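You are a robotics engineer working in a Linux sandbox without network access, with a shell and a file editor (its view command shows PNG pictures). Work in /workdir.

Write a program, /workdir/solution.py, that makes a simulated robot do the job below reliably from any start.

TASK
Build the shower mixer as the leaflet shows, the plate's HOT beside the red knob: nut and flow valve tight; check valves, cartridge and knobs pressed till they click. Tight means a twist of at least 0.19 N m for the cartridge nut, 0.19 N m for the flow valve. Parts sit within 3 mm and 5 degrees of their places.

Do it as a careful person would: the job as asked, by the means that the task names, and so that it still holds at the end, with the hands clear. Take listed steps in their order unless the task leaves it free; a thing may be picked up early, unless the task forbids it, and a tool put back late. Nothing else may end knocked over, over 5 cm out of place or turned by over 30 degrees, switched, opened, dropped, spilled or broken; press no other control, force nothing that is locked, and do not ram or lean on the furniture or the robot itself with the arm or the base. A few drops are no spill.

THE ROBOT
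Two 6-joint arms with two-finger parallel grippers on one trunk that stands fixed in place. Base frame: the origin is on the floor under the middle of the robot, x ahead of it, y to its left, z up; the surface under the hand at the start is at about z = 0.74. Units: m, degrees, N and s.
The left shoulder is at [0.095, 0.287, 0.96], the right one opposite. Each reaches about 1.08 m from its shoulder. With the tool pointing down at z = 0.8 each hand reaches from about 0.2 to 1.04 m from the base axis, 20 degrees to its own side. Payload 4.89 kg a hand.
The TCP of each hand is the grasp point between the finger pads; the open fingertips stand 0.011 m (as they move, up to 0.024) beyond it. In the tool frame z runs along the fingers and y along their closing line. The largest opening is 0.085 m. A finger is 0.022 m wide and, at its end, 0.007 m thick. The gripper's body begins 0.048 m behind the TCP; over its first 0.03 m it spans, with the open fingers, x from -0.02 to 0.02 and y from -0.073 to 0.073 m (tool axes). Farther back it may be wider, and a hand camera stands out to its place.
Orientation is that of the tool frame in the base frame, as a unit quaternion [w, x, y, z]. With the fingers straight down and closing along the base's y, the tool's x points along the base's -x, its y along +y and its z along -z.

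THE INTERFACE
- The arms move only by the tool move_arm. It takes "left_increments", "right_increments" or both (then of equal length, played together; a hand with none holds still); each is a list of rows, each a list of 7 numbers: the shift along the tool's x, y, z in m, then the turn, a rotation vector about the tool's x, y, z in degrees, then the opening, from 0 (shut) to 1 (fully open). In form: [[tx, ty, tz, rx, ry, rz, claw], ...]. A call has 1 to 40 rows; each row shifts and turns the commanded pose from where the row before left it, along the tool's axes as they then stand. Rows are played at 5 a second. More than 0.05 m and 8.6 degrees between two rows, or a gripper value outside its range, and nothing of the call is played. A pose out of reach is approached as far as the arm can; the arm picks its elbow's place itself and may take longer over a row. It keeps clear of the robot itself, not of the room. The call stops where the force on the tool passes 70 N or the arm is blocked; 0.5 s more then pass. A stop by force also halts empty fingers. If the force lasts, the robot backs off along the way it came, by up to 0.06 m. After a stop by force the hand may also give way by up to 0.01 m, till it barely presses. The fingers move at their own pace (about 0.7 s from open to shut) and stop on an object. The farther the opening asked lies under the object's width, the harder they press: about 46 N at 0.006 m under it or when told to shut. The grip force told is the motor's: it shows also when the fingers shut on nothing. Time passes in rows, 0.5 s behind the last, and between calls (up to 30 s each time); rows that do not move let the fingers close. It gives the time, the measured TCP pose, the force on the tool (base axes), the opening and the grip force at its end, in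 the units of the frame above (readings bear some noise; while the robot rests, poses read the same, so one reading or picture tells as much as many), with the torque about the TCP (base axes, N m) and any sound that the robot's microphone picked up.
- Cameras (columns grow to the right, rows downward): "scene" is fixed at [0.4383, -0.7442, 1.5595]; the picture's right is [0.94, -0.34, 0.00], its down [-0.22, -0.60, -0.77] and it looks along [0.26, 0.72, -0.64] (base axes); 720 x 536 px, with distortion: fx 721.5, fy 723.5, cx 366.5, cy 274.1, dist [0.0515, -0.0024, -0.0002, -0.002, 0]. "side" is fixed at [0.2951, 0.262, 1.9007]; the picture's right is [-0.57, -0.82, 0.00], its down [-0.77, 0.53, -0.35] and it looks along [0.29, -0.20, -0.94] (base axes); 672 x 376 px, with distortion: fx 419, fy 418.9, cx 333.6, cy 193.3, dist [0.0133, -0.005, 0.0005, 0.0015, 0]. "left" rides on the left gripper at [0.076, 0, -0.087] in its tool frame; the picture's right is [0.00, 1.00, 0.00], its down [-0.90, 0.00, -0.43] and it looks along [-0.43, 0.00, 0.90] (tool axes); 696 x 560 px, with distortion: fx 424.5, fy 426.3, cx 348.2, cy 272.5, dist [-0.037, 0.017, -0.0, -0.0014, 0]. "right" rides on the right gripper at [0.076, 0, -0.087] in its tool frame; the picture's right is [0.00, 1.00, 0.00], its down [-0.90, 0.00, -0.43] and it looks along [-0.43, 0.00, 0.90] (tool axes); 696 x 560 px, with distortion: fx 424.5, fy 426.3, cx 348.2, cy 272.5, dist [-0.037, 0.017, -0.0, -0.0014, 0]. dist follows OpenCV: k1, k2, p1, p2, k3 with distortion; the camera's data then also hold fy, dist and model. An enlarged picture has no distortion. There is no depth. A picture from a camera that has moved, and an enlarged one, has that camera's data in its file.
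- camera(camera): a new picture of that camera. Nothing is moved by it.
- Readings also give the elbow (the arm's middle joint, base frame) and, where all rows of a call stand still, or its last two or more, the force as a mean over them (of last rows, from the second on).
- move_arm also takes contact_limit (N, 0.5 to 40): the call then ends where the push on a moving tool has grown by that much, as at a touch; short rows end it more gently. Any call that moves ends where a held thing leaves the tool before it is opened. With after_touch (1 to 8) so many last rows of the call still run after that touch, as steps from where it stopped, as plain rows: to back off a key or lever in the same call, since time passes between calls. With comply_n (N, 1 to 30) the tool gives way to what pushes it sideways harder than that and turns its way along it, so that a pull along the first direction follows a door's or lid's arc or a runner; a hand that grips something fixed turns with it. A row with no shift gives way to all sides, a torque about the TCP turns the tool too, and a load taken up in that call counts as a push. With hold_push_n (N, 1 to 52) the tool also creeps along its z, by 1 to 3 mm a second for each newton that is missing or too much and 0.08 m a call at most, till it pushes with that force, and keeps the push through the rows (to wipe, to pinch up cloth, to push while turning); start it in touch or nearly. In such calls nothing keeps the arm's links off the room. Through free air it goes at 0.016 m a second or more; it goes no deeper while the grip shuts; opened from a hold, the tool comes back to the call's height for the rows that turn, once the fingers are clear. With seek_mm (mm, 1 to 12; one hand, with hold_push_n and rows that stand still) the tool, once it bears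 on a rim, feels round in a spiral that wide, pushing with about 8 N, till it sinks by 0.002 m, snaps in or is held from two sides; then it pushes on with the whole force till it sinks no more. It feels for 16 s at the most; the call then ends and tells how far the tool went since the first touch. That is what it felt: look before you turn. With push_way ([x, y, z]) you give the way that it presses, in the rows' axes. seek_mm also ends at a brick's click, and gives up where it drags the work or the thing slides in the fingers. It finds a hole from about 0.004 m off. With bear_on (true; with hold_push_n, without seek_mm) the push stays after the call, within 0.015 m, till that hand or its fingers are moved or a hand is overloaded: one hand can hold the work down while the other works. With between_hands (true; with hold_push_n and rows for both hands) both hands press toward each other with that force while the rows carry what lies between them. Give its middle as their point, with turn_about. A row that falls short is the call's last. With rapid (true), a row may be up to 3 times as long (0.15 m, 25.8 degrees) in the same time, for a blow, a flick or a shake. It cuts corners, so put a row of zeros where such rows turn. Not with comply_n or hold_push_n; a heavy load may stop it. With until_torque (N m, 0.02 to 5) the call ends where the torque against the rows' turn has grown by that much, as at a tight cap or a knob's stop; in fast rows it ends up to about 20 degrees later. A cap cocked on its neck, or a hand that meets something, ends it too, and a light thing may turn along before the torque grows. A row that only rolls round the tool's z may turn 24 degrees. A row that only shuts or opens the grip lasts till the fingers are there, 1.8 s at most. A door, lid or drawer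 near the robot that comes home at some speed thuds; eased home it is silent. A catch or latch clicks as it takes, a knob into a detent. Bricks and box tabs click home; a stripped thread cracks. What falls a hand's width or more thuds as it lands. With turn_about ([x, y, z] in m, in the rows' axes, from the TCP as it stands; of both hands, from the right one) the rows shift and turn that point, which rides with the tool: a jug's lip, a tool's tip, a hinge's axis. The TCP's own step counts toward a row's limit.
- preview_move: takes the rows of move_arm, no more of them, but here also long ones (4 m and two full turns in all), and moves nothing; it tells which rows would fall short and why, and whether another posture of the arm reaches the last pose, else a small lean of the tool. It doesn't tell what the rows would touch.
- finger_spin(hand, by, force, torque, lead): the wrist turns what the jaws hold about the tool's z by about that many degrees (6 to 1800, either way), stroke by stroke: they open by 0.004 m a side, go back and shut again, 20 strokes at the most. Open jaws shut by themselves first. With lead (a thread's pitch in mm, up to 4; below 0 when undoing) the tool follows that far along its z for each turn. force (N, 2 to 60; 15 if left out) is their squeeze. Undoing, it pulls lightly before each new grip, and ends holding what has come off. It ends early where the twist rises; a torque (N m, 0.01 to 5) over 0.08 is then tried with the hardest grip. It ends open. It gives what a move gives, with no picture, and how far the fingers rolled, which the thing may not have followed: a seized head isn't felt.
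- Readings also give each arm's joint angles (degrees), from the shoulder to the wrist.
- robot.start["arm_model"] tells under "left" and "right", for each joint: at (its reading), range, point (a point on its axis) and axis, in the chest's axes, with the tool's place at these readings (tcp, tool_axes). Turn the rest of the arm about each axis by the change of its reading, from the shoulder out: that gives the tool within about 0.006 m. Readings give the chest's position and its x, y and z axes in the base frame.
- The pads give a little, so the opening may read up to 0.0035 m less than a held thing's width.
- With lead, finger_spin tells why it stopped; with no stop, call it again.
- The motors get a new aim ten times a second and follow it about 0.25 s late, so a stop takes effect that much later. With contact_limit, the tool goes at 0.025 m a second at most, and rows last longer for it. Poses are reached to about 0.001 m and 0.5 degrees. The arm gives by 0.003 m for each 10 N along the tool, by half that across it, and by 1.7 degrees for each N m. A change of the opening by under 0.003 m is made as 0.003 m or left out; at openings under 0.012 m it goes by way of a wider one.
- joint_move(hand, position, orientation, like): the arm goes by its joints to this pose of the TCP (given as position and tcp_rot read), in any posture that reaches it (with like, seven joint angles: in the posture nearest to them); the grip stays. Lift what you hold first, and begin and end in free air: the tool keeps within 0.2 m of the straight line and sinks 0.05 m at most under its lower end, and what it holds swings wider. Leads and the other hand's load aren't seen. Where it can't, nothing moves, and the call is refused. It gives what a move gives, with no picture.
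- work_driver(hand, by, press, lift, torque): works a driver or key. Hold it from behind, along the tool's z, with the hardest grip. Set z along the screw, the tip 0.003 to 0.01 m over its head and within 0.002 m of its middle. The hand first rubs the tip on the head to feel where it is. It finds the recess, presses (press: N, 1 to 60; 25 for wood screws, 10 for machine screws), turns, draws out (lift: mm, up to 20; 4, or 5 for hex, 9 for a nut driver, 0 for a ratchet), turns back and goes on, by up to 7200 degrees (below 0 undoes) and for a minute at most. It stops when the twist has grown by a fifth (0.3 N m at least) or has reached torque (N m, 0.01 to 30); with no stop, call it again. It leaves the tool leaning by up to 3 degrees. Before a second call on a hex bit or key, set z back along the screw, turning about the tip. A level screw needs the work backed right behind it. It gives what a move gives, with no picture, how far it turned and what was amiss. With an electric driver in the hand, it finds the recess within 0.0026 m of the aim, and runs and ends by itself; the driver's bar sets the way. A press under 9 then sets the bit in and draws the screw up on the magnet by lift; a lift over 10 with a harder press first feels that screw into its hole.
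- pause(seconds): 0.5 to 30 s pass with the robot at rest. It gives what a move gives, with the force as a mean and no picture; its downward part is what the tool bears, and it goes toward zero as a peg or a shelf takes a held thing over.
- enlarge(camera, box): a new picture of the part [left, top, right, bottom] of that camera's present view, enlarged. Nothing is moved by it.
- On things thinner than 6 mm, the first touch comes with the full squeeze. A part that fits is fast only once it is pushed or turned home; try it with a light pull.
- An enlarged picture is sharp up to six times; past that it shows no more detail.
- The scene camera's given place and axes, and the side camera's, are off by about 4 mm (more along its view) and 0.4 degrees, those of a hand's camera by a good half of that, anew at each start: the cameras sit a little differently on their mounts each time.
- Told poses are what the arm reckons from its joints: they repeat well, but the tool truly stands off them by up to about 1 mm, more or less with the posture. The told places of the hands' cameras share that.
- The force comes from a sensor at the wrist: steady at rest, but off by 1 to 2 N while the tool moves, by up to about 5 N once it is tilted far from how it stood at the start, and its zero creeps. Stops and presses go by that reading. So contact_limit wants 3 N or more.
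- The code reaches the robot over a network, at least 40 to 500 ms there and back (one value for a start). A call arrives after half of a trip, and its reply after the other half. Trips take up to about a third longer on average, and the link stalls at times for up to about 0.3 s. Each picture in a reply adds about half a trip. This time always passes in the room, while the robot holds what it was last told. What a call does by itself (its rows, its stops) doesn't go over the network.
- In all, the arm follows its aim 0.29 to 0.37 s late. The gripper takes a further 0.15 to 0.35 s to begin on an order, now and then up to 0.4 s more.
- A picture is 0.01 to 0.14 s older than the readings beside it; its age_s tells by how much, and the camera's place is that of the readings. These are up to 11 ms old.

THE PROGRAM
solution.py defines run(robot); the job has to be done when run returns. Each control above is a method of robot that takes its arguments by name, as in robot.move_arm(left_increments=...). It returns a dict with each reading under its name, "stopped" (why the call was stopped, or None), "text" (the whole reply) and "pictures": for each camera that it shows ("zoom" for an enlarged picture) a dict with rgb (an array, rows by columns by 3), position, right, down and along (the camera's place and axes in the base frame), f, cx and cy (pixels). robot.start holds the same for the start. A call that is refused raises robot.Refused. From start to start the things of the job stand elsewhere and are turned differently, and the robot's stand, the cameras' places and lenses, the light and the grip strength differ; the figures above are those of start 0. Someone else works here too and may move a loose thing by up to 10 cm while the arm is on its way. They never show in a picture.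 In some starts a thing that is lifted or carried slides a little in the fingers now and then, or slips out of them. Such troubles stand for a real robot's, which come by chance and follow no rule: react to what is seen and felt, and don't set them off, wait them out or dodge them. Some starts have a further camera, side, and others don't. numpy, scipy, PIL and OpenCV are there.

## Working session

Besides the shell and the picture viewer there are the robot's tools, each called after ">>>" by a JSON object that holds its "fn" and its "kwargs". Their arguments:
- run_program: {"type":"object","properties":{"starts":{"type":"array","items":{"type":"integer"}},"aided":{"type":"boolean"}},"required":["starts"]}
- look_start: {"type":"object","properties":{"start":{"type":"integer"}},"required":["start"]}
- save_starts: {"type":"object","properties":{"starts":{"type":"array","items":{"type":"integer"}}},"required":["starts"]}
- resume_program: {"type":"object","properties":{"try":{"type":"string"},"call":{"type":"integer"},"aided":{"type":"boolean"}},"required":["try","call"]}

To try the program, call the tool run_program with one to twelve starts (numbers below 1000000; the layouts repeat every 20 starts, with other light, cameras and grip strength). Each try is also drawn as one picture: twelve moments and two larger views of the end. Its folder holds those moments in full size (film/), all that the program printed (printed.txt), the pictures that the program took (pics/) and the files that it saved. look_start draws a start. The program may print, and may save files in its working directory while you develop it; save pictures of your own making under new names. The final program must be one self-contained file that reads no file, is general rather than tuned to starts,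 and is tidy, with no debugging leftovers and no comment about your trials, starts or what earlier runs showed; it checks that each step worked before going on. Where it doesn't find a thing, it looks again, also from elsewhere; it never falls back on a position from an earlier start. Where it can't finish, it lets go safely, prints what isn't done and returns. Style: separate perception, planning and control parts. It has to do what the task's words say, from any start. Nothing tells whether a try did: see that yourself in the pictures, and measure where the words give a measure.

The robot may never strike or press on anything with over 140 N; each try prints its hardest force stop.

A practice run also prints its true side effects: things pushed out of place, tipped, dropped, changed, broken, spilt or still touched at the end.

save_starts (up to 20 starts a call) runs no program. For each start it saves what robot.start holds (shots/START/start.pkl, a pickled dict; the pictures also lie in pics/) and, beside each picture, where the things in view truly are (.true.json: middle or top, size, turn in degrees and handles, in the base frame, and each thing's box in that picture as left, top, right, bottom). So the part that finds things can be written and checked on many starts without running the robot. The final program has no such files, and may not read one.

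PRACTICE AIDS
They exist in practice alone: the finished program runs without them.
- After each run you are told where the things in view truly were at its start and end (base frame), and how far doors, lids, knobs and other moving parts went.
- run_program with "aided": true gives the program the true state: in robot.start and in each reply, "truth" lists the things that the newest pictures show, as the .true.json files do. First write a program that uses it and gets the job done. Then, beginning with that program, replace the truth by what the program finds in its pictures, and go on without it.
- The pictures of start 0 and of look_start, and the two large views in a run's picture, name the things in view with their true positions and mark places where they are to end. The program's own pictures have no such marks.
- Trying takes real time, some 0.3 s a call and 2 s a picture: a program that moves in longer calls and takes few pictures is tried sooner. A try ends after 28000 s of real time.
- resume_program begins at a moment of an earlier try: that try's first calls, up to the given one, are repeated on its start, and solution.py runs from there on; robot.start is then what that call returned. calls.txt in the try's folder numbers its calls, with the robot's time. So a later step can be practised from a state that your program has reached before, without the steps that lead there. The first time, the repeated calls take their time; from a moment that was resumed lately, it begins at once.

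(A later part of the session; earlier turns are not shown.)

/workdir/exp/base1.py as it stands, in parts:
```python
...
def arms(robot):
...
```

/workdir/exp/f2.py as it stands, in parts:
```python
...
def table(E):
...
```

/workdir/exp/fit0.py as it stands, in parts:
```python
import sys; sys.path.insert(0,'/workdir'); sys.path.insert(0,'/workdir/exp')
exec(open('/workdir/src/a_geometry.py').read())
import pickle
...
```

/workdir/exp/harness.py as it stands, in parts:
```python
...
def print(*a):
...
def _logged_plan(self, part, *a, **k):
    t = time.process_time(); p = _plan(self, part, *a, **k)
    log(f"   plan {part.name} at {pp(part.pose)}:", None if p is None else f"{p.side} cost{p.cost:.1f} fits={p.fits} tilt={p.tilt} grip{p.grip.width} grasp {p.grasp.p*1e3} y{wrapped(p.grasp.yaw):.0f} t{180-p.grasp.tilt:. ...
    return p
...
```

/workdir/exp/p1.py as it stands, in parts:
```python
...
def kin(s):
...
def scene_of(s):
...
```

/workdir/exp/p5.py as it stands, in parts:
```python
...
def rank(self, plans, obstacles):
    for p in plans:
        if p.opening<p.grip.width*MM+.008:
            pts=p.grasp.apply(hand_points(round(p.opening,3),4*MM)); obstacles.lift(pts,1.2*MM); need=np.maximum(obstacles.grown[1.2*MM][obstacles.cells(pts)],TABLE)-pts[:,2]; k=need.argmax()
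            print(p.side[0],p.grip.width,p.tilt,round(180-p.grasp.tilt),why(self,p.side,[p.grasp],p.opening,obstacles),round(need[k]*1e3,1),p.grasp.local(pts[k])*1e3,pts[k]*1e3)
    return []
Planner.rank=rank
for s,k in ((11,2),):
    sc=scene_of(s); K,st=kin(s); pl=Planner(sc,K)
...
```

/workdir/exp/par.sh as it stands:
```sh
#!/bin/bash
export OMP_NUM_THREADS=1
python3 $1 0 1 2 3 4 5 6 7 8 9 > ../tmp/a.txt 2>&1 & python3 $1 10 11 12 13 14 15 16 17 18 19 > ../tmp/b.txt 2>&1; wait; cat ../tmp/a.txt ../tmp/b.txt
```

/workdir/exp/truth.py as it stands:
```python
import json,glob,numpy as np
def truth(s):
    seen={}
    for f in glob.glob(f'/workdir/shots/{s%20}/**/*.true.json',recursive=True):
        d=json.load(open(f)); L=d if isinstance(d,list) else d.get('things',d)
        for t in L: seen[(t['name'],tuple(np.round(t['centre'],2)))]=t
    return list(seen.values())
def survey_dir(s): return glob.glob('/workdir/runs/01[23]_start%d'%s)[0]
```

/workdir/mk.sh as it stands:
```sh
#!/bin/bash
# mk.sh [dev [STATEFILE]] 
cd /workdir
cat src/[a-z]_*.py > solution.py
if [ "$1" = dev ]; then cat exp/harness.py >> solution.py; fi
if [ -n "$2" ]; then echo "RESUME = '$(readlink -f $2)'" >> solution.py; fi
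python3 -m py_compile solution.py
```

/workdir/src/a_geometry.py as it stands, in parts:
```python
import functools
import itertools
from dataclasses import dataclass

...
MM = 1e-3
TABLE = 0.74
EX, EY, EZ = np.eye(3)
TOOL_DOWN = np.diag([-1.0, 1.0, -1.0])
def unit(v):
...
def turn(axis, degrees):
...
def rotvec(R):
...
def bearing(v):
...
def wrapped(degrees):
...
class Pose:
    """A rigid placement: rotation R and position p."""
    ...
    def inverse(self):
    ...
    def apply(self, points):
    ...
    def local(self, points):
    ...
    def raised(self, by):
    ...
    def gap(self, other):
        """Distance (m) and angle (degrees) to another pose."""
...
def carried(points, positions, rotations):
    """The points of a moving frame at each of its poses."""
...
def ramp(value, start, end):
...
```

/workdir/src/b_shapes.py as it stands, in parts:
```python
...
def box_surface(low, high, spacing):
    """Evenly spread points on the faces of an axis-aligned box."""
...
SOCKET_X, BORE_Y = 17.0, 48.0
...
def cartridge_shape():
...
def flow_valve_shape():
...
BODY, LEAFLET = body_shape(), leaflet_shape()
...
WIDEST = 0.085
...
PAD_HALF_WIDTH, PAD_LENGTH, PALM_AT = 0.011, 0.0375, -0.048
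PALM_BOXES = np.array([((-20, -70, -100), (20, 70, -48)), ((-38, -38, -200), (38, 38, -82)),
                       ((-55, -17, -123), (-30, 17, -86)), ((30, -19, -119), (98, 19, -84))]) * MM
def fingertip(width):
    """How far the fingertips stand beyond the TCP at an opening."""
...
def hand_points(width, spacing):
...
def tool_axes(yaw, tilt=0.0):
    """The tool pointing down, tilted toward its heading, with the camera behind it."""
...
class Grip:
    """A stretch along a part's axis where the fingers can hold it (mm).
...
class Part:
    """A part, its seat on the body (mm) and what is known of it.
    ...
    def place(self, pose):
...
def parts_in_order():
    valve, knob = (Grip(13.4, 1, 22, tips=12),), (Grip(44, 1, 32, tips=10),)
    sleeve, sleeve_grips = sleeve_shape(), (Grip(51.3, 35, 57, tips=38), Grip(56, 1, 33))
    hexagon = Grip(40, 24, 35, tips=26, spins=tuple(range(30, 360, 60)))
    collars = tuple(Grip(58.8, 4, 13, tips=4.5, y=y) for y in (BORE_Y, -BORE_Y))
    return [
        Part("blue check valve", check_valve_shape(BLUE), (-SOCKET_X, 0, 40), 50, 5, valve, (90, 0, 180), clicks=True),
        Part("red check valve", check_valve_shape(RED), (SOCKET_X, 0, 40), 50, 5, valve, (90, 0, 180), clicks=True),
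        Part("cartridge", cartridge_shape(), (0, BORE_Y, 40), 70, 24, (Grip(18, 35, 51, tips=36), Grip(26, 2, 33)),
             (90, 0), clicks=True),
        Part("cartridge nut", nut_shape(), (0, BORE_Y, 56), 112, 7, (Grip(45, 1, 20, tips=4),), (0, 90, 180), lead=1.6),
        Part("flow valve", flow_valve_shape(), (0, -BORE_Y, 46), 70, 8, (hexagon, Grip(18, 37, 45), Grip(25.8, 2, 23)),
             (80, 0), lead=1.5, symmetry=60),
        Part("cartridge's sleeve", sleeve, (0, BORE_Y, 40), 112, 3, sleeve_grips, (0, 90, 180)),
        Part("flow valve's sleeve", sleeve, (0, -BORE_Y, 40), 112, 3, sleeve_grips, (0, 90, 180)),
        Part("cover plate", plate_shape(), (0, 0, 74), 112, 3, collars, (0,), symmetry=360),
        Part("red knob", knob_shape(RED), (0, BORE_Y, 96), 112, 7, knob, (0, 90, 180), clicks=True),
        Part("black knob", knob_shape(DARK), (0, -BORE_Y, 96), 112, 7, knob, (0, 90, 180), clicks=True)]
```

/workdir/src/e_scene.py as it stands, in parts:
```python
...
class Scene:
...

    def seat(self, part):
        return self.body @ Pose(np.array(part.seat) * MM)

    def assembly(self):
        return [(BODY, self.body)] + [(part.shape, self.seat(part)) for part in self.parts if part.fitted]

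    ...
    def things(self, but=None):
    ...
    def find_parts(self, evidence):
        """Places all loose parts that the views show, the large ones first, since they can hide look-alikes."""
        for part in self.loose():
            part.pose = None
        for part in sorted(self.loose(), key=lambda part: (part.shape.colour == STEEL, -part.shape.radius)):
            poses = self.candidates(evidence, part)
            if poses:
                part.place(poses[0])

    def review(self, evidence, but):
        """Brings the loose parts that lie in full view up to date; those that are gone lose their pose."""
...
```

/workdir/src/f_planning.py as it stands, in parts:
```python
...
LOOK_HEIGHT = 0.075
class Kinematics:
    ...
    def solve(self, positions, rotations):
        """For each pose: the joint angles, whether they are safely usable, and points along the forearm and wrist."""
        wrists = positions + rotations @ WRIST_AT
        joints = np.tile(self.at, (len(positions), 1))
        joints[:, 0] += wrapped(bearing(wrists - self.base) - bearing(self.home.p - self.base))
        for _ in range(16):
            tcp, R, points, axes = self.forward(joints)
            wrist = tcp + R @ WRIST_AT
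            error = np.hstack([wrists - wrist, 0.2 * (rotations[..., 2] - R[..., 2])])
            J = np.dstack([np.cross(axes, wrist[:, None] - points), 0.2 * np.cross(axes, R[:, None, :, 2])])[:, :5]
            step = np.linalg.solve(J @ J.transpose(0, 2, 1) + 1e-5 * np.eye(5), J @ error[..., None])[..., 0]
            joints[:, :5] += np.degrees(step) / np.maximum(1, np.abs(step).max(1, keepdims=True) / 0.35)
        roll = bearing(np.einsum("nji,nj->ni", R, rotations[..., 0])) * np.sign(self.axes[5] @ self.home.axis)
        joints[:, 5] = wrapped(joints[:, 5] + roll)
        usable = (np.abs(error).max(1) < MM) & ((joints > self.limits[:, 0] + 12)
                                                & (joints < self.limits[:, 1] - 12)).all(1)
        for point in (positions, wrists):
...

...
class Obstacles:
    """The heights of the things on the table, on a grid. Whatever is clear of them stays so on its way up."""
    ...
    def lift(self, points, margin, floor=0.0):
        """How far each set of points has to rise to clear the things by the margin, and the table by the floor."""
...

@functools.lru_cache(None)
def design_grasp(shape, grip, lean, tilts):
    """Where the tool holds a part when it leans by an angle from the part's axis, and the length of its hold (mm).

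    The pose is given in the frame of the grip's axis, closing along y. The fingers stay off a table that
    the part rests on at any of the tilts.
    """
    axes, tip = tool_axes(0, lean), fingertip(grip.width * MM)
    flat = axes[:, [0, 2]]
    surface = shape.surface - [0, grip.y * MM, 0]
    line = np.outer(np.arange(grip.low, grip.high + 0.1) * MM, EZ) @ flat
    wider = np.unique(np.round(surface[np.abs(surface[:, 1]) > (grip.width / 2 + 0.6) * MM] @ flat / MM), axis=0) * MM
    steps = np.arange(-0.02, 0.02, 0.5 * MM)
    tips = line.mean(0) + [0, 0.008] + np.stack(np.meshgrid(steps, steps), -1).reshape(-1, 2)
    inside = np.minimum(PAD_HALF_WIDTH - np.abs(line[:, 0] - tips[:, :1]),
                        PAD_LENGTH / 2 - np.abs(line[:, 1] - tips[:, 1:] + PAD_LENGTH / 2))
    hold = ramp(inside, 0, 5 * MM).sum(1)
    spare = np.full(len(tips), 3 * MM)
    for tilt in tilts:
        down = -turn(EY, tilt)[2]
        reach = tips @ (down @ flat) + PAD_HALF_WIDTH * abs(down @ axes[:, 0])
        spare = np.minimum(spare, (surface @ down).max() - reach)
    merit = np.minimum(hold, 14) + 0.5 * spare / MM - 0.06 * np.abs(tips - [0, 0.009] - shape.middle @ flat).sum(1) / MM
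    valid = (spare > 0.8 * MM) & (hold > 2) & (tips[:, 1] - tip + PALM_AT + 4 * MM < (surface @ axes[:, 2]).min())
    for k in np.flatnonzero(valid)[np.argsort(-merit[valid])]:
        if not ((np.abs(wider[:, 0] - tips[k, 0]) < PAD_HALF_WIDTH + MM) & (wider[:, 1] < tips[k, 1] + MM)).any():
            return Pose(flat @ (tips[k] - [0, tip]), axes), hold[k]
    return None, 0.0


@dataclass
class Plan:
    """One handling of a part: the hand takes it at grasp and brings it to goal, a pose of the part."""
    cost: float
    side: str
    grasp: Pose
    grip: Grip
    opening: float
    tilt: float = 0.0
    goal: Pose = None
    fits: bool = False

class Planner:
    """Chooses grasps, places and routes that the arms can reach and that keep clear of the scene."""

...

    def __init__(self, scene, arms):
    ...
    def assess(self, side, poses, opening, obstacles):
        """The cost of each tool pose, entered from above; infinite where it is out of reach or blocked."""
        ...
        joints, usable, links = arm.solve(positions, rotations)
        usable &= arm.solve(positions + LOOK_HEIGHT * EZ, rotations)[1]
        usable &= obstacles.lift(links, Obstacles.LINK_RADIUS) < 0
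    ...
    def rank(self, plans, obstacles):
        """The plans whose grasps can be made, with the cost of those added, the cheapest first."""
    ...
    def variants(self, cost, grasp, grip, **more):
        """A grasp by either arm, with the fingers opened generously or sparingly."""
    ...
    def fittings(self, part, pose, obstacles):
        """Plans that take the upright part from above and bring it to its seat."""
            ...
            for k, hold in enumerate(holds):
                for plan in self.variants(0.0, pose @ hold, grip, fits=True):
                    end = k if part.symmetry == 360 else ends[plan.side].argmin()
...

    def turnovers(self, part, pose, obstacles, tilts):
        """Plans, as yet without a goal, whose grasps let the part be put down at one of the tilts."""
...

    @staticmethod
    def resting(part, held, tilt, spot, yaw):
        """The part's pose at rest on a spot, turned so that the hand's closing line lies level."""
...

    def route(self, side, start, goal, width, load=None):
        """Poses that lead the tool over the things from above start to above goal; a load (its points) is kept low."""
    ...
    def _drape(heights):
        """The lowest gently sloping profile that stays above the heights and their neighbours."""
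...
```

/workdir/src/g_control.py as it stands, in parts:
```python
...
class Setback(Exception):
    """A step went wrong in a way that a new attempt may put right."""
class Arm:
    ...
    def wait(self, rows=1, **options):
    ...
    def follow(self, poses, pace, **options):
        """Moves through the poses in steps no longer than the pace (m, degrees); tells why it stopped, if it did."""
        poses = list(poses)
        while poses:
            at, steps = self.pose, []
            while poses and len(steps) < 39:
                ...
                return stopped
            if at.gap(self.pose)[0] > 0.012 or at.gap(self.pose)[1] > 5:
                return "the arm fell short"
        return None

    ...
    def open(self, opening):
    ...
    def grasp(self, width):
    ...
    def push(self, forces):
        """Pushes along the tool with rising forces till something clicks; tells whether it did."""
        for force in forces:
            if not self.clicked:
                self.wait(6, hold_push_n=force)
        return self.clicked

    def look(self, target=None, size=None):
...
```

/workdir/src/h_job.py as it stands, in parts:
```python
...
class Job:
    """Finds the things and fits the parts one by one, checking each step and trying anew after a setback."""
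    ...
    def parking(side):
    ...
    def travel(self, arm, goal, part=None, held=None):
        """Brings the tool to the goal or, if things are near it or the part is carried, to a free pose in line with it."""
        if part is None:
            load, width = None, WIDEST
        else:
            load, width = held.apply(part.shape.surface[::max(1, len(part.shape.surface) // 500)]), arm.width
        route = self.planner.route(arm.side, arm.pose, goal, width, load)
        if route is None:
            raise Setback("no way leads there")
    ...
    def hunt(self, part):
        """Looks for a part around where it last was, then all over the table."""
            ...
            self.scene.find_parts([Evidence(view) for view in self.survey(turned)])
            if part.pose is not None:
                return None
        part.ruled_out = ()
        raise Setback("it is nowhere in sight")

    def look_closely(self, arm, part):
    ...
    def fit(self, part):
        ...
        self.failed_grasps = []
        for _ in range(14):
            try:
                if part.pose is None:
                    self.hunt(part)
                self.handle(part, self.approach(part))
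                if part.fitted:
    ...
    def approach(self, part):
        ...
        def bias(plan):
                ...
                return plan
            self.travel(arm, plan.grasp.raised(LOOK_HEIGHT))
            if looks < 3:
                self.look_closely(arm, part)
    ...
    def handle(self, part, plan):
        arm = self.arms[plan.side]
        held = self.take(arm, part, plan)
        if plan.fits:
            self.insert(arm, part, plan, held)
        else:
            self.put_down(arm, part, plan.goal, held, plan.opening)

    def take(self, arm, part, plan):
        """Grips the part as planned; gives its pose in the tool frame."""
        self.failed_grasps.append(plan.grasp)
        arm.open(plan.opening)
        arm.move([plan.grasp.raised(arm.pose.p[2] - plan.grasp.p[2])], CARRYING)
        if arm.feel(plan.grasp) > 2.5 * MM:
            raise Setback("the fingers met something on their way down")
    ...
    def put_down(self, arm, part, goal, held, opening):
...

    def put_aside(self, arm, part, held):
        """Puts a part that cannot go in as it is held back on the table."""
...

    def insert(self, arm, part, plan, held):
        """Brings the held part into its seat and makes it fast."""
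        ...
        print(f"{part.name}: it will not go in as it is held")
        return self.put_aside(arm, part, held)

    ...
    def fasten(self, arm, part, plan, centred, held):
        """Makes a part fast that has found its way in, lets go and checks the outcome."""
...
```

```bash
cd /workdir && cp -r src old/src_014 && python3 - <<'E'
f='src/f_planning.py'; s=open(f).read()
a=s.index('@functools.lru_cache(None)\ndef design_grasp'); b=s.index('class Planner:')
s=s[:a]+'''@functools.lru_cache(None)
def design_grasps(shape, grip, lean, tilts):
    """Ways to hold a part with the tool leaning by an angle from its axis, each a cost and the tool's pose.

    The poses are given in the frame of the grip's axis and close along its y. The hand stays off a table that
    the part rests on at any of the tilts.
    """
    axes, tip = tool_axes(0, lean), fingertip(grip.width * MM)
    flat = axes[:, [0, 2]]
    surface = shape.surface - [0, grip.y * MM, 0]
    downs = [-turn(EY, tilt)[2] for tilt in tilts]
    line = np.outer(np.arange(grip.low, grip.high + 0.1) * MM, EZ) @ flat
    beside = np.abs(surface[:, 1]) / MM - grip.width / 2
    wider = np.unique(np.round(surface[(beside > 0.6) & (beside < 22)] @ flat / MM), axis=0) * MM
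    steps = np.arange(-0.02, 0.02, 0.5 * MM)
    tips = line.mean(0) + [0, 0.008] + np.stack(np.meshgrid(steps, steps), -1).reshape(-1, 2)
    inside = np.minimum(PAD_HALF_WIDTH - np.abs(line[:, 0] - tips[:, :1]),
                        PAD_LENGTH / 2 - np.abs(line[:, 1] - tips[:, 1:] + PAD_LENGTH / 2))
    hold = ramp(inside, 0, 5 * MM).sum(1)
    spare = np.min([(surface @ down).max() - tips @ (down @ flat) - PAD_HALF_WIDTH * abs(down @ axes[:, 0])
                    for down in downs], 0)
    merit = np.minimum(hold, 14) + 0.5 * np.minimum(spare / MM, 3)
    merit -= 0.06 * np.abs(tips - [0, 0.009] - shape.middle @ flat).sum(1) / MM
    valid = (spare > 0.8 * MM) & (hold > 2) & (tips[:, 1] - tip + PALM_AT + 4 * MM < (surface @ axes[:, 2]).min())
    chosen, grasps = [], []
    for k in np.flatnonzero(valid)[np.argsort(-merit[valid])]:
        if chosen and (merit[k] < merit[chosen[0]] - 6 or np.abs(tips[chosen] - tips[k]).max(1).min() < 6 * MM):
            continue
        if ((np.abs(wider[:, 0] - tips[k, 0]) < PAD_HALF_WIDTH + MM) & (wider[:, 1] < tips[k, 1] + MM)).any():
            continue
        chosen.append(k)
        for flip in (0, 180):
            pose = Pose(flat @ (tips[k] - [0, tip]), axes @ turn(EZ, flip))
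            palm = pose.apply(np.vstack([box_surface(low, high, 1.0) for low, high in PALM_BOXES]))
            if all((palm @ down).max() + 6 * MM < (surface @ down).max() for down in downs):
                grasps.append((2 * ramp(hold[k], 12, 2) + 0.15 * (merit[chosen[0]] - merit[k]), pose))
        if len(chosen) == 4:
            break
    return grasps


@dataclass
class Plan:
    """One handling of a part: the hand takes it at grasp and brings it to goal, a pose of the part.

    A plan that does not fit the part puts it back on the table with the rotation stance, turned about the vertical.
    """
    cost: float
    side: str
    grasp: Pose
    grip: Grip
    opening: float
    goal: Pose = None
    stance: np.ndarray = None

    @property
    def fits(self):
        return self.stance is None


'''+s[b:]
s=s.replace("usable &= arm.solve(positions + LOOK_HEIGHT * EZ, rotations)[1]","usable &= arm.solve(positions + 0.05 * EZ, rotations)[1]")
s=s.replace("self.variants(0.0, pose @ hold, grip, fits=True)","self.variants(0.0, pose @ hold, grip)")
a=s.index('    def turnovers('); b=s.index('    def route(')
s=s[:a]+'''    def turnovers(self, part, pose, tilt, obstacles):
        """Plans, as yet without a goal, whose grasps let the part be put down at the tilt."""
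        now, plans = 5 * round(pose.tilt / 5), []
        lying = 12 < pose.tilt < 168
        for grip, tool_tilt in itertools.product(part.grips, (0, -20, 20, -40, -50)):
            lean = now + tool_tilt
            if abs(lean - tilt) > 50:
                continue
            frames = ([turn(EZ, bearing(pose.axis)) @ turn(EY, pose.tilt)] if lying
                      else [pose.R @ turn(EZ, spin) for spin in grip.spins[::2]])
            for (cost, hold), frame in itertools.product(design_grasps(part.shape, grip, lean, (now, tilt)), frames):
                plans += self.variants(cost + (abs(tool_tilt) + abs(lean - tilt)) / 100,
                                       Pose(pose.apply([0, grip.y * MM, 0]), frame) @ hold, grip,
                                       stance=turn(EY, tilt) @ frame.T @ pose.R)
        length = 2 * part.shape.middle[2]
        if lying and tilt > 0:
            middle, lowest = pose.apply(part.shape.middle), pose.apply(part.shape.hull)[:, 2].min()
            at = [*middle[:2], max(lowest + 2.5 * MM, middle[2] - 0.012) + fingertip(length)]
            for side in (-90, 90):
                plans += self.variants(2.5, Pose(at, tool_axes(bearing(pose.axis) + side)),
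                                       Grip(length / MM, 0, length / MM), stance=pose.R)
        return self.rank(plans, obstacles)

    def place_for(self, part, plan, start, held, obstacles, onward):
        """A free place on the table that onward approves of, for a part that the tool at start holds as planned."""
        xs, ys = np.meshgrid(np.arange(0.35, 1.0, 0.03), np.arange(-0.7, 0.7, 0.03))
        spots = np.c_[xs.ravel(), ys.ravel(), np.full(xs.size, TABLE)]
        room, inset = obstacles.room(spots) - part.shape.radius, self.scene.inset(spots) - part.shape.radius
        seat = self.scene.seat(part).p

        def distance(point):
            return np.linalg.norm((spots - point)[:, :2], axis=1)

        nearest = min(self.arms, key=lambda name: np.linalg.norm(self.arms[name].base - seat))
        cost = distance(start.p) + 0.7 * distance(seat) + 0.3 * ramp(room, 0.11, 0.04) + 0.4 * ramp(inset, 0.16, 0.05)
        for name in {plan.side, nearest}:
            cost += 0.6 * ramp(np.abs(distance(self.arms[name].base) - 0.6), 0.12, 0.3)
        cost[(room < 0.02) | (inset < 0.04)] = np.inf
        for _ in range(16):
            spot = spots[cost.argmin()]
            if cost.min() == np.inf:
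                break
            cost[distance(spot) < 0.05] = np.inf
            goals = [Pose(spot, turn(EZ, yaw) @ plan.stance) @ Pose(-part.shape.middle) for yaw in range(0, 360, 20)]
            goals = [goal.raised(TABLE - goal.apply(part.shape.hull)[:, 2].min()) for goal in goals]
            tools = [goal @ held.inverse() for goal in goals]
            costs = self.assess(plan.side, tools, plan.opening, obstacles)
            costs += [abs(wrapped(tool.yaw - start.yaw)) / 400 for tool in tools]
            for k in np.argsort(costs)[:9]:
                if costs[k] < 2.5 and onward(goals[k]):
                    return goals[k]
        return None

    def can_go_on(self, part, pose, obstacles):
        """Whether a part at this pose can be fitted, or stood up, without trouble."""
        if pose.tilt < 12:
            return any(plan.cost < 6 for plan in self.fittings(part, pose, obstacles))
        return any(plan.cost < 4 for plan in self.turnovers(part, pose, 0, obstacles))

    def plan(self, part, bias):
        """The next handling of a part; bias adds a cost to each plan."""
        obstacles = Obstacles(self.scene.things(but=part))
        plans = self.fittings(part, part.pose, obstacles)
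        for tilt in (tilt for tilt in part.rests if tilt <= 90):
            for plan in self.turnovers(part, part.pose, tilt, obstacles):
                plan.cost += 6 if tilt == 0 else 10 + 4 * (part.pose.tilt < 12)
                plans.append(plan)
        failures = collections.Counter()
        for plan in sorted(plans, key=lambda plan: plan.cost + bias(plan)):
            held = plan.grasp.inverse() @ part.pose
            kind = (plan.side, plan.fits or round(plan.stance[2, 2]), *np.round(held.axis, 1))
            if failures[kind] > (4 if plan.fits else 0):
                continue
            if not plan.fits:
                plan.goal = self.place_for(part, plan, plan.grasp, held, obstacles,
                                           lambda goal: self.can_go_on(part, goal, obstacles))
            if plan.goal is not None and self.route(plan.side, plan.grasp, plan.goal @ held.inverse(),
                                                    plan.grip.width * MM, part, held):
                return plan
            failures[kind] += 1
        return None

'''+s[b:]
a=s.index('    def route('); b=s.index('    @staticmethod\n    def _drape')
s=s[:a]+'''    def route(self, side, start, goal, width=WIDEST, part=None, held=None):
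        """Poses that lead the tool over the things from above start to above goal.

        A held part is kept low, and away from the table's edge and from over the body.
        """
        obstacles = Obstacles(self.scene.things(but=part))
        points, margin, floor = hand_points(round(width, 3), 12 * MM), 0.016, 0.08
        if part is not None:
            load = held.apply(part.shape.surface[::len(part.shape.surface) // 500 + 1])
            points, margin, floor = np.vstack([points, load]), 0.01, 0.012
        way = (goal.p - start.p) * [1, 1, 0]
        aside = np.cross(EZ, unit(way) if np.linalg.norm(way) > 0.01 else EY)
        vias = [start.p + way / 2] + [start.p + share * way + sign * offset * aside for share in (0.2, 0.55, 0.9)
                                      for offset in (0.05, 0.1, 0.16, 0.24) for sign in (-1, 1)]
        swing = wrapped(goal.yaw - start.yaw)
        for sweep, tilting in itertools.product((swing, swing - 360 * np.sign(swing)), (1.0, 0.25)):
            options = []
            for via in vias:
                positions, rotations = self._sweep(start, via, goal, sweep, tilting)
                if part is not None:
                    positions[:, 2] = TABLE
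                needed = positions[:, 2] + obstacles.lift(carried(points, positions, rotations), margin, floor)
                positions[:, 2] = self._drape(np.maximum(positions[:, 2], needed))
                steps = np.linalg.norm(np.diff(np.vstack([start.p, positions, goal.p]), axis=0), axis=1)
                cost = steps.sum()
                if part is not None:
                    risk = 15 * (carried(load, positions, rotations)[..., 2].min(1) - TABLE)
                    risk += 10 * ramp(self.scene.inset(positions), 0.08, 0.0) + 5 * self.scene.over_body(positions)
                    cost += (risk[1:] * steps[1:-1]).sum()
                options.append((cost, positions, rotations))
            for _, positions, rotations in sorted(options, key=lambda option: option[0]):
                links = self.arms[side].solve(positions, rotations)[2]
                needed = positions[:, 2] + obstacles.lift(links, Obstacles.LINK_RADIUS)
                positions[:, 2] = np.maximum(positions[:, 2], self._drape(needed))
                joints, usable, _ = self.arms[side].solve(positions, rotations)
                if usable[4:].all() and np.abs(np.diff(joints, axis=0)).max() < 40:
                    return [Pose(p, R) for p, R in zip(positions, rotations)]
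        return None

    @staticmethod
    def _sweep(start, via, goal, sweep, tilting):
        """Poses along two straight legs that turn evenly about the vertical by sweep.

        The tool sheds its first tilt, and takes on its last one, within the share tilting of the way.
        """
        corners = np.array([start.p, via, goal.p])
        along = np.r_[0, np.cumsum(np.linalg.norm(np.diff(corners[:, :2], axis=0), axis=1) + 1e-6)]
        first, last = (rotvec(turn(EZ, -pose.yaw) @ pose.R @ TOOL_DOWN) for pose in (start, goal))
        tilt = np.degrees(np.linalg.norm(last - first) if tilting == 1 else np.linalg.norm([first, last]) / tilting)
        shares = np.linspace(0, 1, int(max(along[-1] / 0.015, abs(sweep) / 6, tilt / 5)) + 2)
        positions = np.c_[np.interp(shares * along[-1], along, corners[:, 0]),
                          np.interp(shares * along[-1], along, corners[:, 1]),
                          np.interp(shares, (0, 1), corners[::2, 2])]
        tilts = np.outer(ramp(shares, tilting, 0), first) + np.outer(ramp(shares, 1 - tilting, 1), last)
        return positions, turn(EZ, start.yaw + shares * sweep) @ Rotation.from_rotvec(tilts).as_matrix() @ TOOL_DOWN

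'''+s[b:]
open(f,'w').write(s)

f='src/a_geometry.py'; s=open(f).read(); s=s.replace("import functools","import collections\nimport functools"); open(f,'w').write(s)
f='src/e_scene.py'; s=open(f).read()
s=s.replace('''    def seat(self, part):''','''    def over_body(self, points, margin=0.0):
        return (np.abs(self.body.local(points)[..., :2]) < BODY.hull[:, :2].max(0) + margin).all(-1)

    def seat(self, part):''')
open(f,'w').write(s)
E
cat > exp/p2.py <<'E'
from p1 import *
for s in map(int,sys.argv[1:]):
    t=time.time(); sc=scene_of(s); K,st=kin(s); pl=Planner(sc,K); out=f'{s}'
    for q in sc.parts:
        out+=' | '+q.name.split()[-1][:4]
        if q.pose is None: out+=' MISSING'; continue
        if q.pose.tilt>170: q.place(Pose([*q.last_seen[:2],.74]))
        for k in range(4):
            plan=pl.plan(q,lambda p:0)
            if plan is None: out+=' NOPLAN'; break
            r1=pl.route(plan.side,Job.parking(plan.side),plan.grasp.raised(LOOK_HEIGHT))
            out+=f" {plan.side[0]}{'F' if plan.fits else 'U' if plan.goal.tilt<5 else 'L' if plan.grip in q.grips else 'E'}{plan.cost:.1f}"+('' if r1 else '!r1')
            if plan.fits: break
            q.place(plan.goal)
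        q.fitted=True
    print(out,'t=%.0f'%(time.time()-t),flush=True)
E
cd exp; time ./par.sh p2.py
```

```text
0 | valv lU8.6 lF2.4 | valv rL10.9 lU8.4 lF2.4 | cart lU6.9 lF0.3 | nut lF0.0 | valv lU7.1 lF0.3 | slee lF0.3 | slee lF0.0 | plat rF0.4 | knob lF0.0 | knob lF0.2 t=11
1 | valv rL10.2 rU9.3 rF2.4 | valv rU8.9 rF2.4 | cart rL10.7 rU6.9 rF0.4 | nut rF0.5 | valv rL10.0 rU7.6 rF0.3 | slee rF0.4 | slee rF0.0 | plat rF1.0 | knob lU7.2 rF0.1 | knob rF0.0 t=13
2 | valv lU8.3 lF2.4 | valv lL10.0 rU8.7 lF2.5 | cart rU8.0 lF0.3 | nut lF0.3 | valv rL11.5 rU6.8 rF0.4 | slee lF0.3 | slee rF0.1 | plat rF1.2 | knob lF0.0 | knob rF0.1 t=11
3 | valv lU8.3 lF2.4 | valv rL10.0 lU8.7 lF2.4 | cart lU10.2 lF0.3 | nut lF0.4 | valv rU8.9 rF0.3 | slee lF0.3 | slee lF0.0 | plat rF1.0 | knob lF0.0 | knob rF0.0 t=11
4 | valv rU8.3 rF2.5 | valv rU8.3 rF2.6 | cart lU6.9 lF0.4 | nut lF0.3 | valv rF0.4 | slee lF1.4 | slee lF0.4 | plat rF0.4 | knob lF0.6 | knob rF0.1 t=10
5 | valv rU8.4 rF2.4 | valv lL10.1 lU8.7 lF2.4 | cart rL10.5 rU6.9 lF0.3 | nut lF0.3 | valv lU7.9 lF0.3 | slee lF0.3 | slee lF0.0 | plat rF0.6 | knob lF0.0 | knob rF0.0 t=12
6 | valv rL10.1 rU8.4 lF2.4 | valv lL10.4 lU8.4 lF2.4 | cart lU6.9 lF0.3 | nut lF0.4 | valv lE12.7 lU6.8 lF0.3 | slee lF0.3 | slee lF0.0 | plat rF2.0 | knob lF0.0 | knob lF0.2 t=12
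7 | valv lU8.3 lF2.4 | valv rU8.3 lF2.5 | cart rL11.5 rU6.9 lF0.3 | nut lF0.3 | valv lU7.5 lF0.4 | slee lF0.9 | slee lF0.1 | plat rU8.0 lF0.9 | knob lF0.0 | knob rF0.7 t=12
8 | valv rL10.0 lU8.4 rF2.4 | valv rL10.0 rU8.4 rF2.4 | cart lU7.6 lF0.3 | nut rF0.1 | valv rU8.7 rF0.3 | slee lF0.3 | slee lF0.0 | plat rF0.3 | knob lF0.1 | knob rF0.0 t=10
9 | valv lU8.3 lF2.4 | valv rU8.4 lF2.4 | cart lL10.3 rU6.9 lF0.3 | nut lF0.1 | valv rU7.1 rF0.3 | slee lF0.3 | slee rF0.0 | plat rF0.3 | knob lF0.0 | knob rF0.0 t=10
10 | valv rU8.7 lF2.4 | valv lU8.5 lF2.4 | cart lU7.0 lF0.3 | nut lF0.3 | valv rL10.0 rU6.8 rF0.3 | slee lF0.3 | slee lF0.0 | plat rF1.6 | knob lF0.0 | knob rF0.0 t=10
11 | valv rU9.1 lF2.4 | valv rU8.3 lF2.4 | cart lL11.0 lU6.9 lF0.3 | nut lF0.3 | valv rU9.4 rF0.3 | slee lF0.3 | slee lF0.0 | plat rF0.7 | knob lF0.0 | knob rF0.0 t=10
12 | valv lU9.1 lF2.4 | valv lU8.4 lF2.6 | cart lU6.9 lF0.3 | nut lF0.4 | valv rU7.6 lF0.5 | slee lF0.3 | slee lF0.2 | plat rF0.9 | knob lF0.3 | knob rF0.7 t=11
13 | valv rU8.9 rF2.4 | valv lU8.3 rF2.5 | cart NOPLAN | nut lF0.4 | valv rU6.9 rF0.3 | slee rF0.5 | slee lF1.0 | plat rF0.4 | knob lF0.7 | knob rF0.0 t=9
14 | valv rL10.5 lU8.5 lF2.4 | valv lL10.0 rU8.8 lF2.6 | cart rL11.9 lU6.9 lF0.4 | nut lF0.2 | valv lF0.5 | slee lF0.4 | slee lF0.2 | plat rF0.7 | knob lF0.3 | knob rF0.4 t=11
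15 | valv rU9.3 rF2.4 | valv lL10.0 lU8.4 lF2.4 | cart rU6.9 rF0.3 | nut rF0.0 | valv rU6.8 lF0.3 | slee lF0.3 | slee lF0.0 | plat rF0.3 | knob lF0.0 | knob rF0.0 t=11
16 | valv lL10.1 lU8.3 lF2.4 | valv lL10.0 lU8.4 lF2.4 | cart lU7.2 lF0.3 | nut lF0.4 | valv lF1.0 | slee lF0.3 | slee lF0.0 | plat rU8.2 lF0.3 | knob lF0.0 | knob lF0.1 t=11
17 | valv rL10.1 rU8.6 rF2.4 | valv lU8.6!r1 rF2.4 | cart rU6.9 rF0.3 | nut rF0.5 | valv rL10.0 rU6.8 rF0.3 | slee rF0.3 | slee lU6.0!r1 rF0.0 | plat rF0.8 | knob lU7.7!r1 rF0.1 | knob rF0.0 t=18
18 | valv rU9.0 lF2.4 | valv rU8.4 rF2.4 | cart rL10.0 rU6.9 lF0.3 | nut rF0.3 | valv rU6.8 rF0.3 | slee lF0.3 | slee rF0.0 | plat rF0.4 | knob lF0.0 | knob rF0.0 t=10
19 | valv rL10.0 rU8.4 lF2.4 | valv lL10.1 lU9.2 lF2.4 | cart rU7.1 lF0.3 | nut lF0.1 | valv rF0.4 | slee lF0.3 | slee lF0.0 | plat rF0.9 | knob lF0.0 | knob rF0.2 t=10
real	1m53.743s
user	3m23.678s
sys	0m4.227s
```

```bash
cd /workdir && python3 - <<'E'
f='src/f_planning.py'; s=open(f).read()
old=s[s.index("            at = [*middle[:2], max(lowest"):s.index("        return self.rank(plans, obstacles)\n\n    def place_for")]
s=s.replace(old,'''            at = [*middle[:2], max(lowest + 2.5 * MM, middle[2] - 0.012) + fingertip(length)]
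            for side, aside in itertools.product((-90, 90), (0, -6, 6)):
                grasp = Pose(at, tool_axes(bearing(pose.axis) + side)) @ Pose(aside * MM * EX)
                plans += self.variants(2.5 + abs(aside) / 10, grasp, Grip(length / MM, 0, length / MM), stance=pose.R)
''')
open(f,'w').write(s)
E
cd exp; python3 p2.py 13; cat > p6.py <<'E'
from p1 import *
sc=scene_of(17); K,st=kin(17); pl=Planner(sc,K)
q=sc.parts[6]; plan=pl.plan(q,lambda p:0); print(plan.side,plan.grasp.p,plan.grasp.yaw,plan.grasp.tilt)
A=Job.parking(plan.side); B=plan.grasp.raised(LOOK_HEIGHT); sw=wrapped(B.yaw-A.yaw)
for sweep in (sw,sw-360*np.sign(sw)):
    P,R=pl._sweep(A,(A.p+B.p)/2,B,sweep,1.0); j,u,l=K[plan.side].solve(P,R); print(u*1, j[::8], j[-1])
    print(Obstacles(sc.things()).lift(l,.065).max())
print(K['left'].base,K['right'].base)
E
python3 p6.py
```

```text
13 | valv rU8.9 rF2.4 | valv lU8.3 rF2.5 | cart NOPLAN | nut lF0.4 | valv rU6.9 rF0.3 | slee rF0.5 | slee lF1.0 | plat rF0.4 | knob lF0.7 | knob rF0.0 t=8
left [0.77 0.2  0.8 ] -13.735425926705418 180.0
[0 1 1 1 1 1 1 1 1 1 1 1 1 1 1 1 1 1 1 1 1 1 1 1 1 1 1 1 1 1 1 1 1 1 1 1 1 1 1] [[-195.16  -93.66   85.9    -7.75   90.    179.88]
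 [ -32.99   -9.72  112.23  102.51   90.    -35.88]
 [ -18.29    1.49  109.29  110.77   90.    -24.07]
 [  -6.85   14.94  101.25  116.18   90.    -15.52]
 [   1.83   29.31   88.2   117.51   90.     -9.73]] [  6.95  40.71  74.78 115.5   90.    -6.78]
-0.25025210995972635
[0 1 1 1 1 1 1 1 1 1 1 1 1 1 1 1 1 1 1 1 1 1 1 1 1 1 1 1 1 1 0 0 0 0 0 1 1 1 1 1 1 1 1 1 1 1 1 1 1 1 1 1 1 1 1 1 1 1 1] [[-195.16  -93.66   85.9    -7.75   90.    179.88]
 [ -38.77  -12.65  112.06   99.41   90.      9.  ]
 [ -28.08   -6.61  111.87  105.26   90.     67.45]
 [ -18.74    1.05  109.47  110.53   90.    124.55]
 [ -10.83    9.68  104.89  114.57   90.   -179.78]
 [  -4.21   18.83   98.15  116.98   90.   -125.4 ]
 [   1.3    28.29   89.27  117.56   90.    -72.12]
 [   5.91   38.15   78.02  116.18   90.    -19.75]] [  6.95  40.71  74.78 115.5   90.    -6.78]
-0.25025210995972635
[0.06 0.42 0.96] [ 0.06 -0.42  0.96]
```

```bash
cd /workdir && python3 - <<'E'
f='src/f_planning.py'; s=open(f).read()
s=s.replace("joints[:, 0] += wrapped(bearing(wrists - self.base) - bearing(self.home.p - self.base))","joints[:, 0] += self.axes[0, 2] * wrapped(bearing(wrists - self.base) - bearing(self.home.p - self.base))")
open(f,'w').write(s)
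E
cd exp; sed -i 's/((11,2),)/((13,2),)/; s/pl.turnovers(q,q.pose,obs,.*/pl.turnovers(q,q.pose,90,obs)/; s/p.tilt,round/round/; s/if p.opening<p.grip.width\*MM+.008:/if p.opening<p.grip.width*MM+.008 and p.side=="left" and p.grasp.tilt>179:/' p5.py; python3 p5.py; python3 -c "
from truth import *
print([t for t in truth(13) if 'thermo' in t['name']])"
```

```text
[ 0.79 -0.07  0.74]
l 18 0 H 8.8 [ 11.   -25.5   17.91] [720.55 -96.34 750.44]
l 18 0 H 8.8 [-11.    25.5   17.91] [720.55 -96.34 750.44]
l 18 0 H 2.8 [ 11.   -25.5   17.91] [720.55 -96.34 756.44]
l 18 0 H 2.8 [-11.    25.5   17.91] [720.55 -96.34 756.44]
l 26 0 H 14.6 [  0.   -24.    23.26] [ 720.62 -103.99  744.59]
l 26 0 H 14.6 [-11.    20.25  23.26] [ 719.21 -115.53  744.59]
l 26 0 H 14.6 [ -7.33 -24.    23.26] [ 720.35 -102.69  744.59]
l 26 0 H 14.6 [-11.    16.5   23.26] [ 716.78 -122.17  744.59]
l 26 0 H 14.6 [-11.   -24.    23.26] [ 720.83 -104.97  744.59]
l 26 0 H 14.6 [-11.    16.5   23.26] [ 718.01 -128.04  744.59]
l 26 0 H 14.6 [-11.   -24.    23.26] [ 722.06 -110.84  744.59]
l 26 0 H 14.6 [-11.    16.5   23.26] [ 719.24 -133.92  744.59]
l 72.0 0 H 14.3 [-11.   -47.    13.24] [ 715.92 -144.83  744.88]
l 72.0 0 H 14.3 [-11.   -47.    13.24] [ 721.79 -143.6   744.88]
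l 72.0 0 H 8.3 [-11.   -52.5    7.24] [ 711.17 -151.45  750.88]
l 72.0 0 H 14.3 [11.   39.5  13.24] [ 714.37 -137.49  744.88]
l 72.0 0 H 8.3 [11.   49.25  7.24] [ 710.51 -148.27  750.88]
l 72.0 0 H 14.3 [ 3.67 39.5  13.24] [ 713.07 -137.77  744.88]
[{'name': 'thermostat cartridge', 'centre': [0.694, -0.101, 0.753], 'size': [0.026, 0.026, 0.072], 'yaw': 104.0, 'tilt': 90, 'foot_top_z': [0.74, 0.766]}]
```

```bash
cd /workdir && python3 - <<'E'
f='src/f_planning.py'; s=open(f).read()
s=s.replace('''    merit = np.minimum(hold, 14) + 0.5 * np.minimum(spare / MM, 3)
    merit -= 0.06 * np.abs(tips - [0, 0.009] - shape.middle @ flat).sum(1) / MM
''','''    off_middle = np.abs(tips - [0, 0.009] - shape.middle @ flat).sum(1) / MM
    merit = np.minimum(hold, 14) + 0.5 * np.minimum(spare / MM, 3) - 0.06 * off_middle
''')
s=s.replace("grasps.append((2 * ramp(hold[k], 12, 2) + 0.15 * (merit[chosen[0]] - merit[k]), pose))",
"cost = 2 * ramp(hold[k], 12, 2) + 0.1 * (merit[chosen[0]] - merit[k]) + 1.5 * ramp(off_middle[k], 12, 36)\n                grasps.append((cost, pose))")
open(f,'w').write(s)
f='src/b_shapes.py'; s=open(f).read()
s=s.replace('''        Part("cartridge", cartridge_shape(), (0, BORE_Y, 40), 70, 24, (Grip(18, 35, 51, tips=36), Grip(26, 2, 33)),
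             (90, 0), clicks=True),''','''        Part("cartridge", cartridge_shape(), (0, BORE_Y, 40), 70, 24, cartridge_grips, (90, 0), clicks=True),''')
s=s.replace('''        Part("flow valve", flow_valve_shape(), (0, -BORE_Y, 46), 70, 8, (hexagon, Grip(18, 37, 45), Grip(25.8, 2, 23)),
             (80, 0), lead=1.5, symmetry=60),''','''        Part("flow valve", flow_valve_shape(), (0, -BORE_Y, 46), 70, 8, flow_valve_grips, (80, 0), lead=1.5, symmetry=60),''')
s=s.replace('''    collars = ''','''    cartridge_grips = Grip(18, 35, 51, tips=36), Grip(26, 2, 33), Grip(9.8, 58, 70)
    flow_valve_grips = hexagon, Grip(18, 37, 45), Grip(25.8, 2, 23), Grip(9.8, 52, 64)
    collars = ''')
open(f,'w').write(s)

f='src/g_control.py'; s=open(f).read()
s=s.replace('''        poses = list(poses)
        while poses:
            at, steps = self.pose, []''','''        poses, shortfalls = list(poses), 0
        while poses:
            at, steps = self.pose, []''')
s=s.replace('''            if at.gap(self.pose)[0] > 0.012 or at.gap(self.pose)[1] > 5:
                return "the arm fell short"
''','''            if at.gap(self.pose)[0] > 0.005 or at.gap(self.pose)[1] > 3:
                poses, shortfalls = [at] + poses, shortfalls + 1
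                if shortfalls > 2:
                    return "the arm fell short"
''')
s=s.replace('''                self.wait(6, hold_push_n=force)
        return self.clicked''','''                self.wait(6, hold_push_n=force)
        self.wait(4, hold_push_n=2)
        return self.clicked''')
s=s.replace('''"""Pushes along the tool with rising forces till something clicks; tells whether it did."""''','''"""Pushes along the tool with rising forces till something clicks, then eases off; tells whether it did."""''')
open(f,'w').write(s)

f='src/e_scene.py'; s=open(f).read()
s=s.replace('''    def assembly(self):''','''    def entered(self, part):
        """Whether the part has found its way into its seat, fast or not."""
        offset = self.seat(part).local(part.pose.p)
        return np.linalg.norm(offset[:2]) < 3 * MM and abs(offset[2]) < part.engaged * MM and part.pose.tilt < 5

    def assembly(self):''')
open(f,'w').write(s)

f='src/h_job.py'; s=open(f).read()
s=s.replace('''        if part is None:
            load, width = None, WIDEST
        else:
            load, width = held.apply(part.shape.surface[::max(1, len(part.shape.surface) // 500)]), arm.width
        route = self.planner.route(arm.side, arm.pose, goal, width, load)
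''','''        route = self.planner.route(arm.side, arm.pose, goal, WIDEST if part is None else arm.width, part, held)
''')
s=s.replace('''            self.travel(arm, plan.grasp.raised(LOOK_HEIGHT))
''','''            self.failed_grasps.append(plan.grasp)
            self.travel(arm, plan.grasp.raised(LOOK_HEIGHT))
            self.failed_grasps.pop()
''')
s=s.replace('''        held = self.take(arm, part, plan)
        if plan.fits:
            self.insert(arm, part, plan, held)
        else:
            self.put_down(arm, part, plan.goal, held, plan.opening)
''','''        entered = self.scene.entered(part)
        held = self.take(arm, part, plan)
        if not plan.fits:
            self.put_down(arm, part, plan.goal, held, plan.opening)
        elif entered:
            arm.clicked = False
            self.fasten(arm, part, plan, arm.pose, held)
        else:
            self.insert(arm, part, plan, held)
''')
a=s.index("    def put_aside("); b=s.index("    def insert(")
s=s[:a]+'''    def put_aside(self, arm, part, plan, held):
        """Puts a part that cannot go in as it is held back on the table."""
        aside = replace(plan, stance=plan.goal.R)
        goal = self.planner.place_for(part, aside, arm.pose, held, Obstacles(self.scene.things()), lambda goal: True)
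        if goal is None:
            raise Setback("there is no room to put it down")
        self.put_down(arm, part, goal, held, plan.opening)

'''+s[b:]
s=s.replace("return self.put_aside(arm, part, held)","return self.put_aside(arm, part, plan, held)")
s=s.replace('''        for _ in range(14):
            try:
                if part.pose is None:
                    self.hunt(part)
''','''        for _ in range(12):
            if part.pose is None and not any(self.hunt(part) for _ in range(2)):
                raise Setback(f"the {part.name} is nowhere in sight")
            try:
''')
s=s.replace('''                    if poses:
                        return part.place(poses[0])
''','''                    if poses:
                        part.place(poses[0])
                        return True
''')
s=s.replace('''            if part.pose is not None:
                return None
        part.ruled_out = ()
        raise Setback("it is nowhere in sight")
''','''            if part.pose is not None:
                return True
        part.ruled_out = ()
        return False
''')
open(f,'w').write(s)
f='src/a_geometry.py'; s=open(f).read(); s=s.replace("import dataclass","import dataclass, replace"); open(f,'w').write(s)
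f='exp/harness.py'; s=open(f).read(); s=s.replace(" tilt={p.tilt}",""); open(f,'w').write(s)
E
cd exp; time ./par.sh p2.py | grep -E "NOPLAN|!r|^13|^17|^3 |^8 "; cd ..; ./mk.sh dev
```

```text
3 | valv lU8.3 lF2.4 | valv rL10.0 lU8.7 lF2.4 | cart lU9.9 lF0.3 | nut lF0.4 | valv rU8.6 rF0.3 | slee lF0.3 | slee lF0.0 | plat rF1.0 | knob lF0.0 | knob rF0.0 t=9
8 | valv rL10.0 lU8.4 rF2.4 | valv rL10.0 rU8.5 rF2.4 | cart lU7.6 lF0.3 | nut rF0.1 | valv rU8.3 rF0.3 | slee lF0.3 | slee lF0.0 | plat rF0.3 | knob lF0.1 | knob rF0.0 t=8
13 | valv rU8.9 rF2.4 | valv lU8.3 rF2.5 | cart lU9.7 rF0.5 | nut lF0.4 | valv rU6.9 rF0.3 | slee rF0.5 | slee lF1.0 | plat rF0.4 | knob lF0.7 | knob rF0.0 t=8
17 | valv rL10.1 rU8.6 rF2.4 | valv lU8.6 rF2.4 | cart rU7.2 rF0.3 | nut rF0.5 | valv rL10.0 rU9.7 rF0.3 | slee rF0.3 | slee lU6.0 rF0.0 | plat rF0.8 | knob lU7.7 rF0.1 | knob rF0.0 t=10
real	1m28.228s
user	2m51.610s
sys	0m3.132s
```

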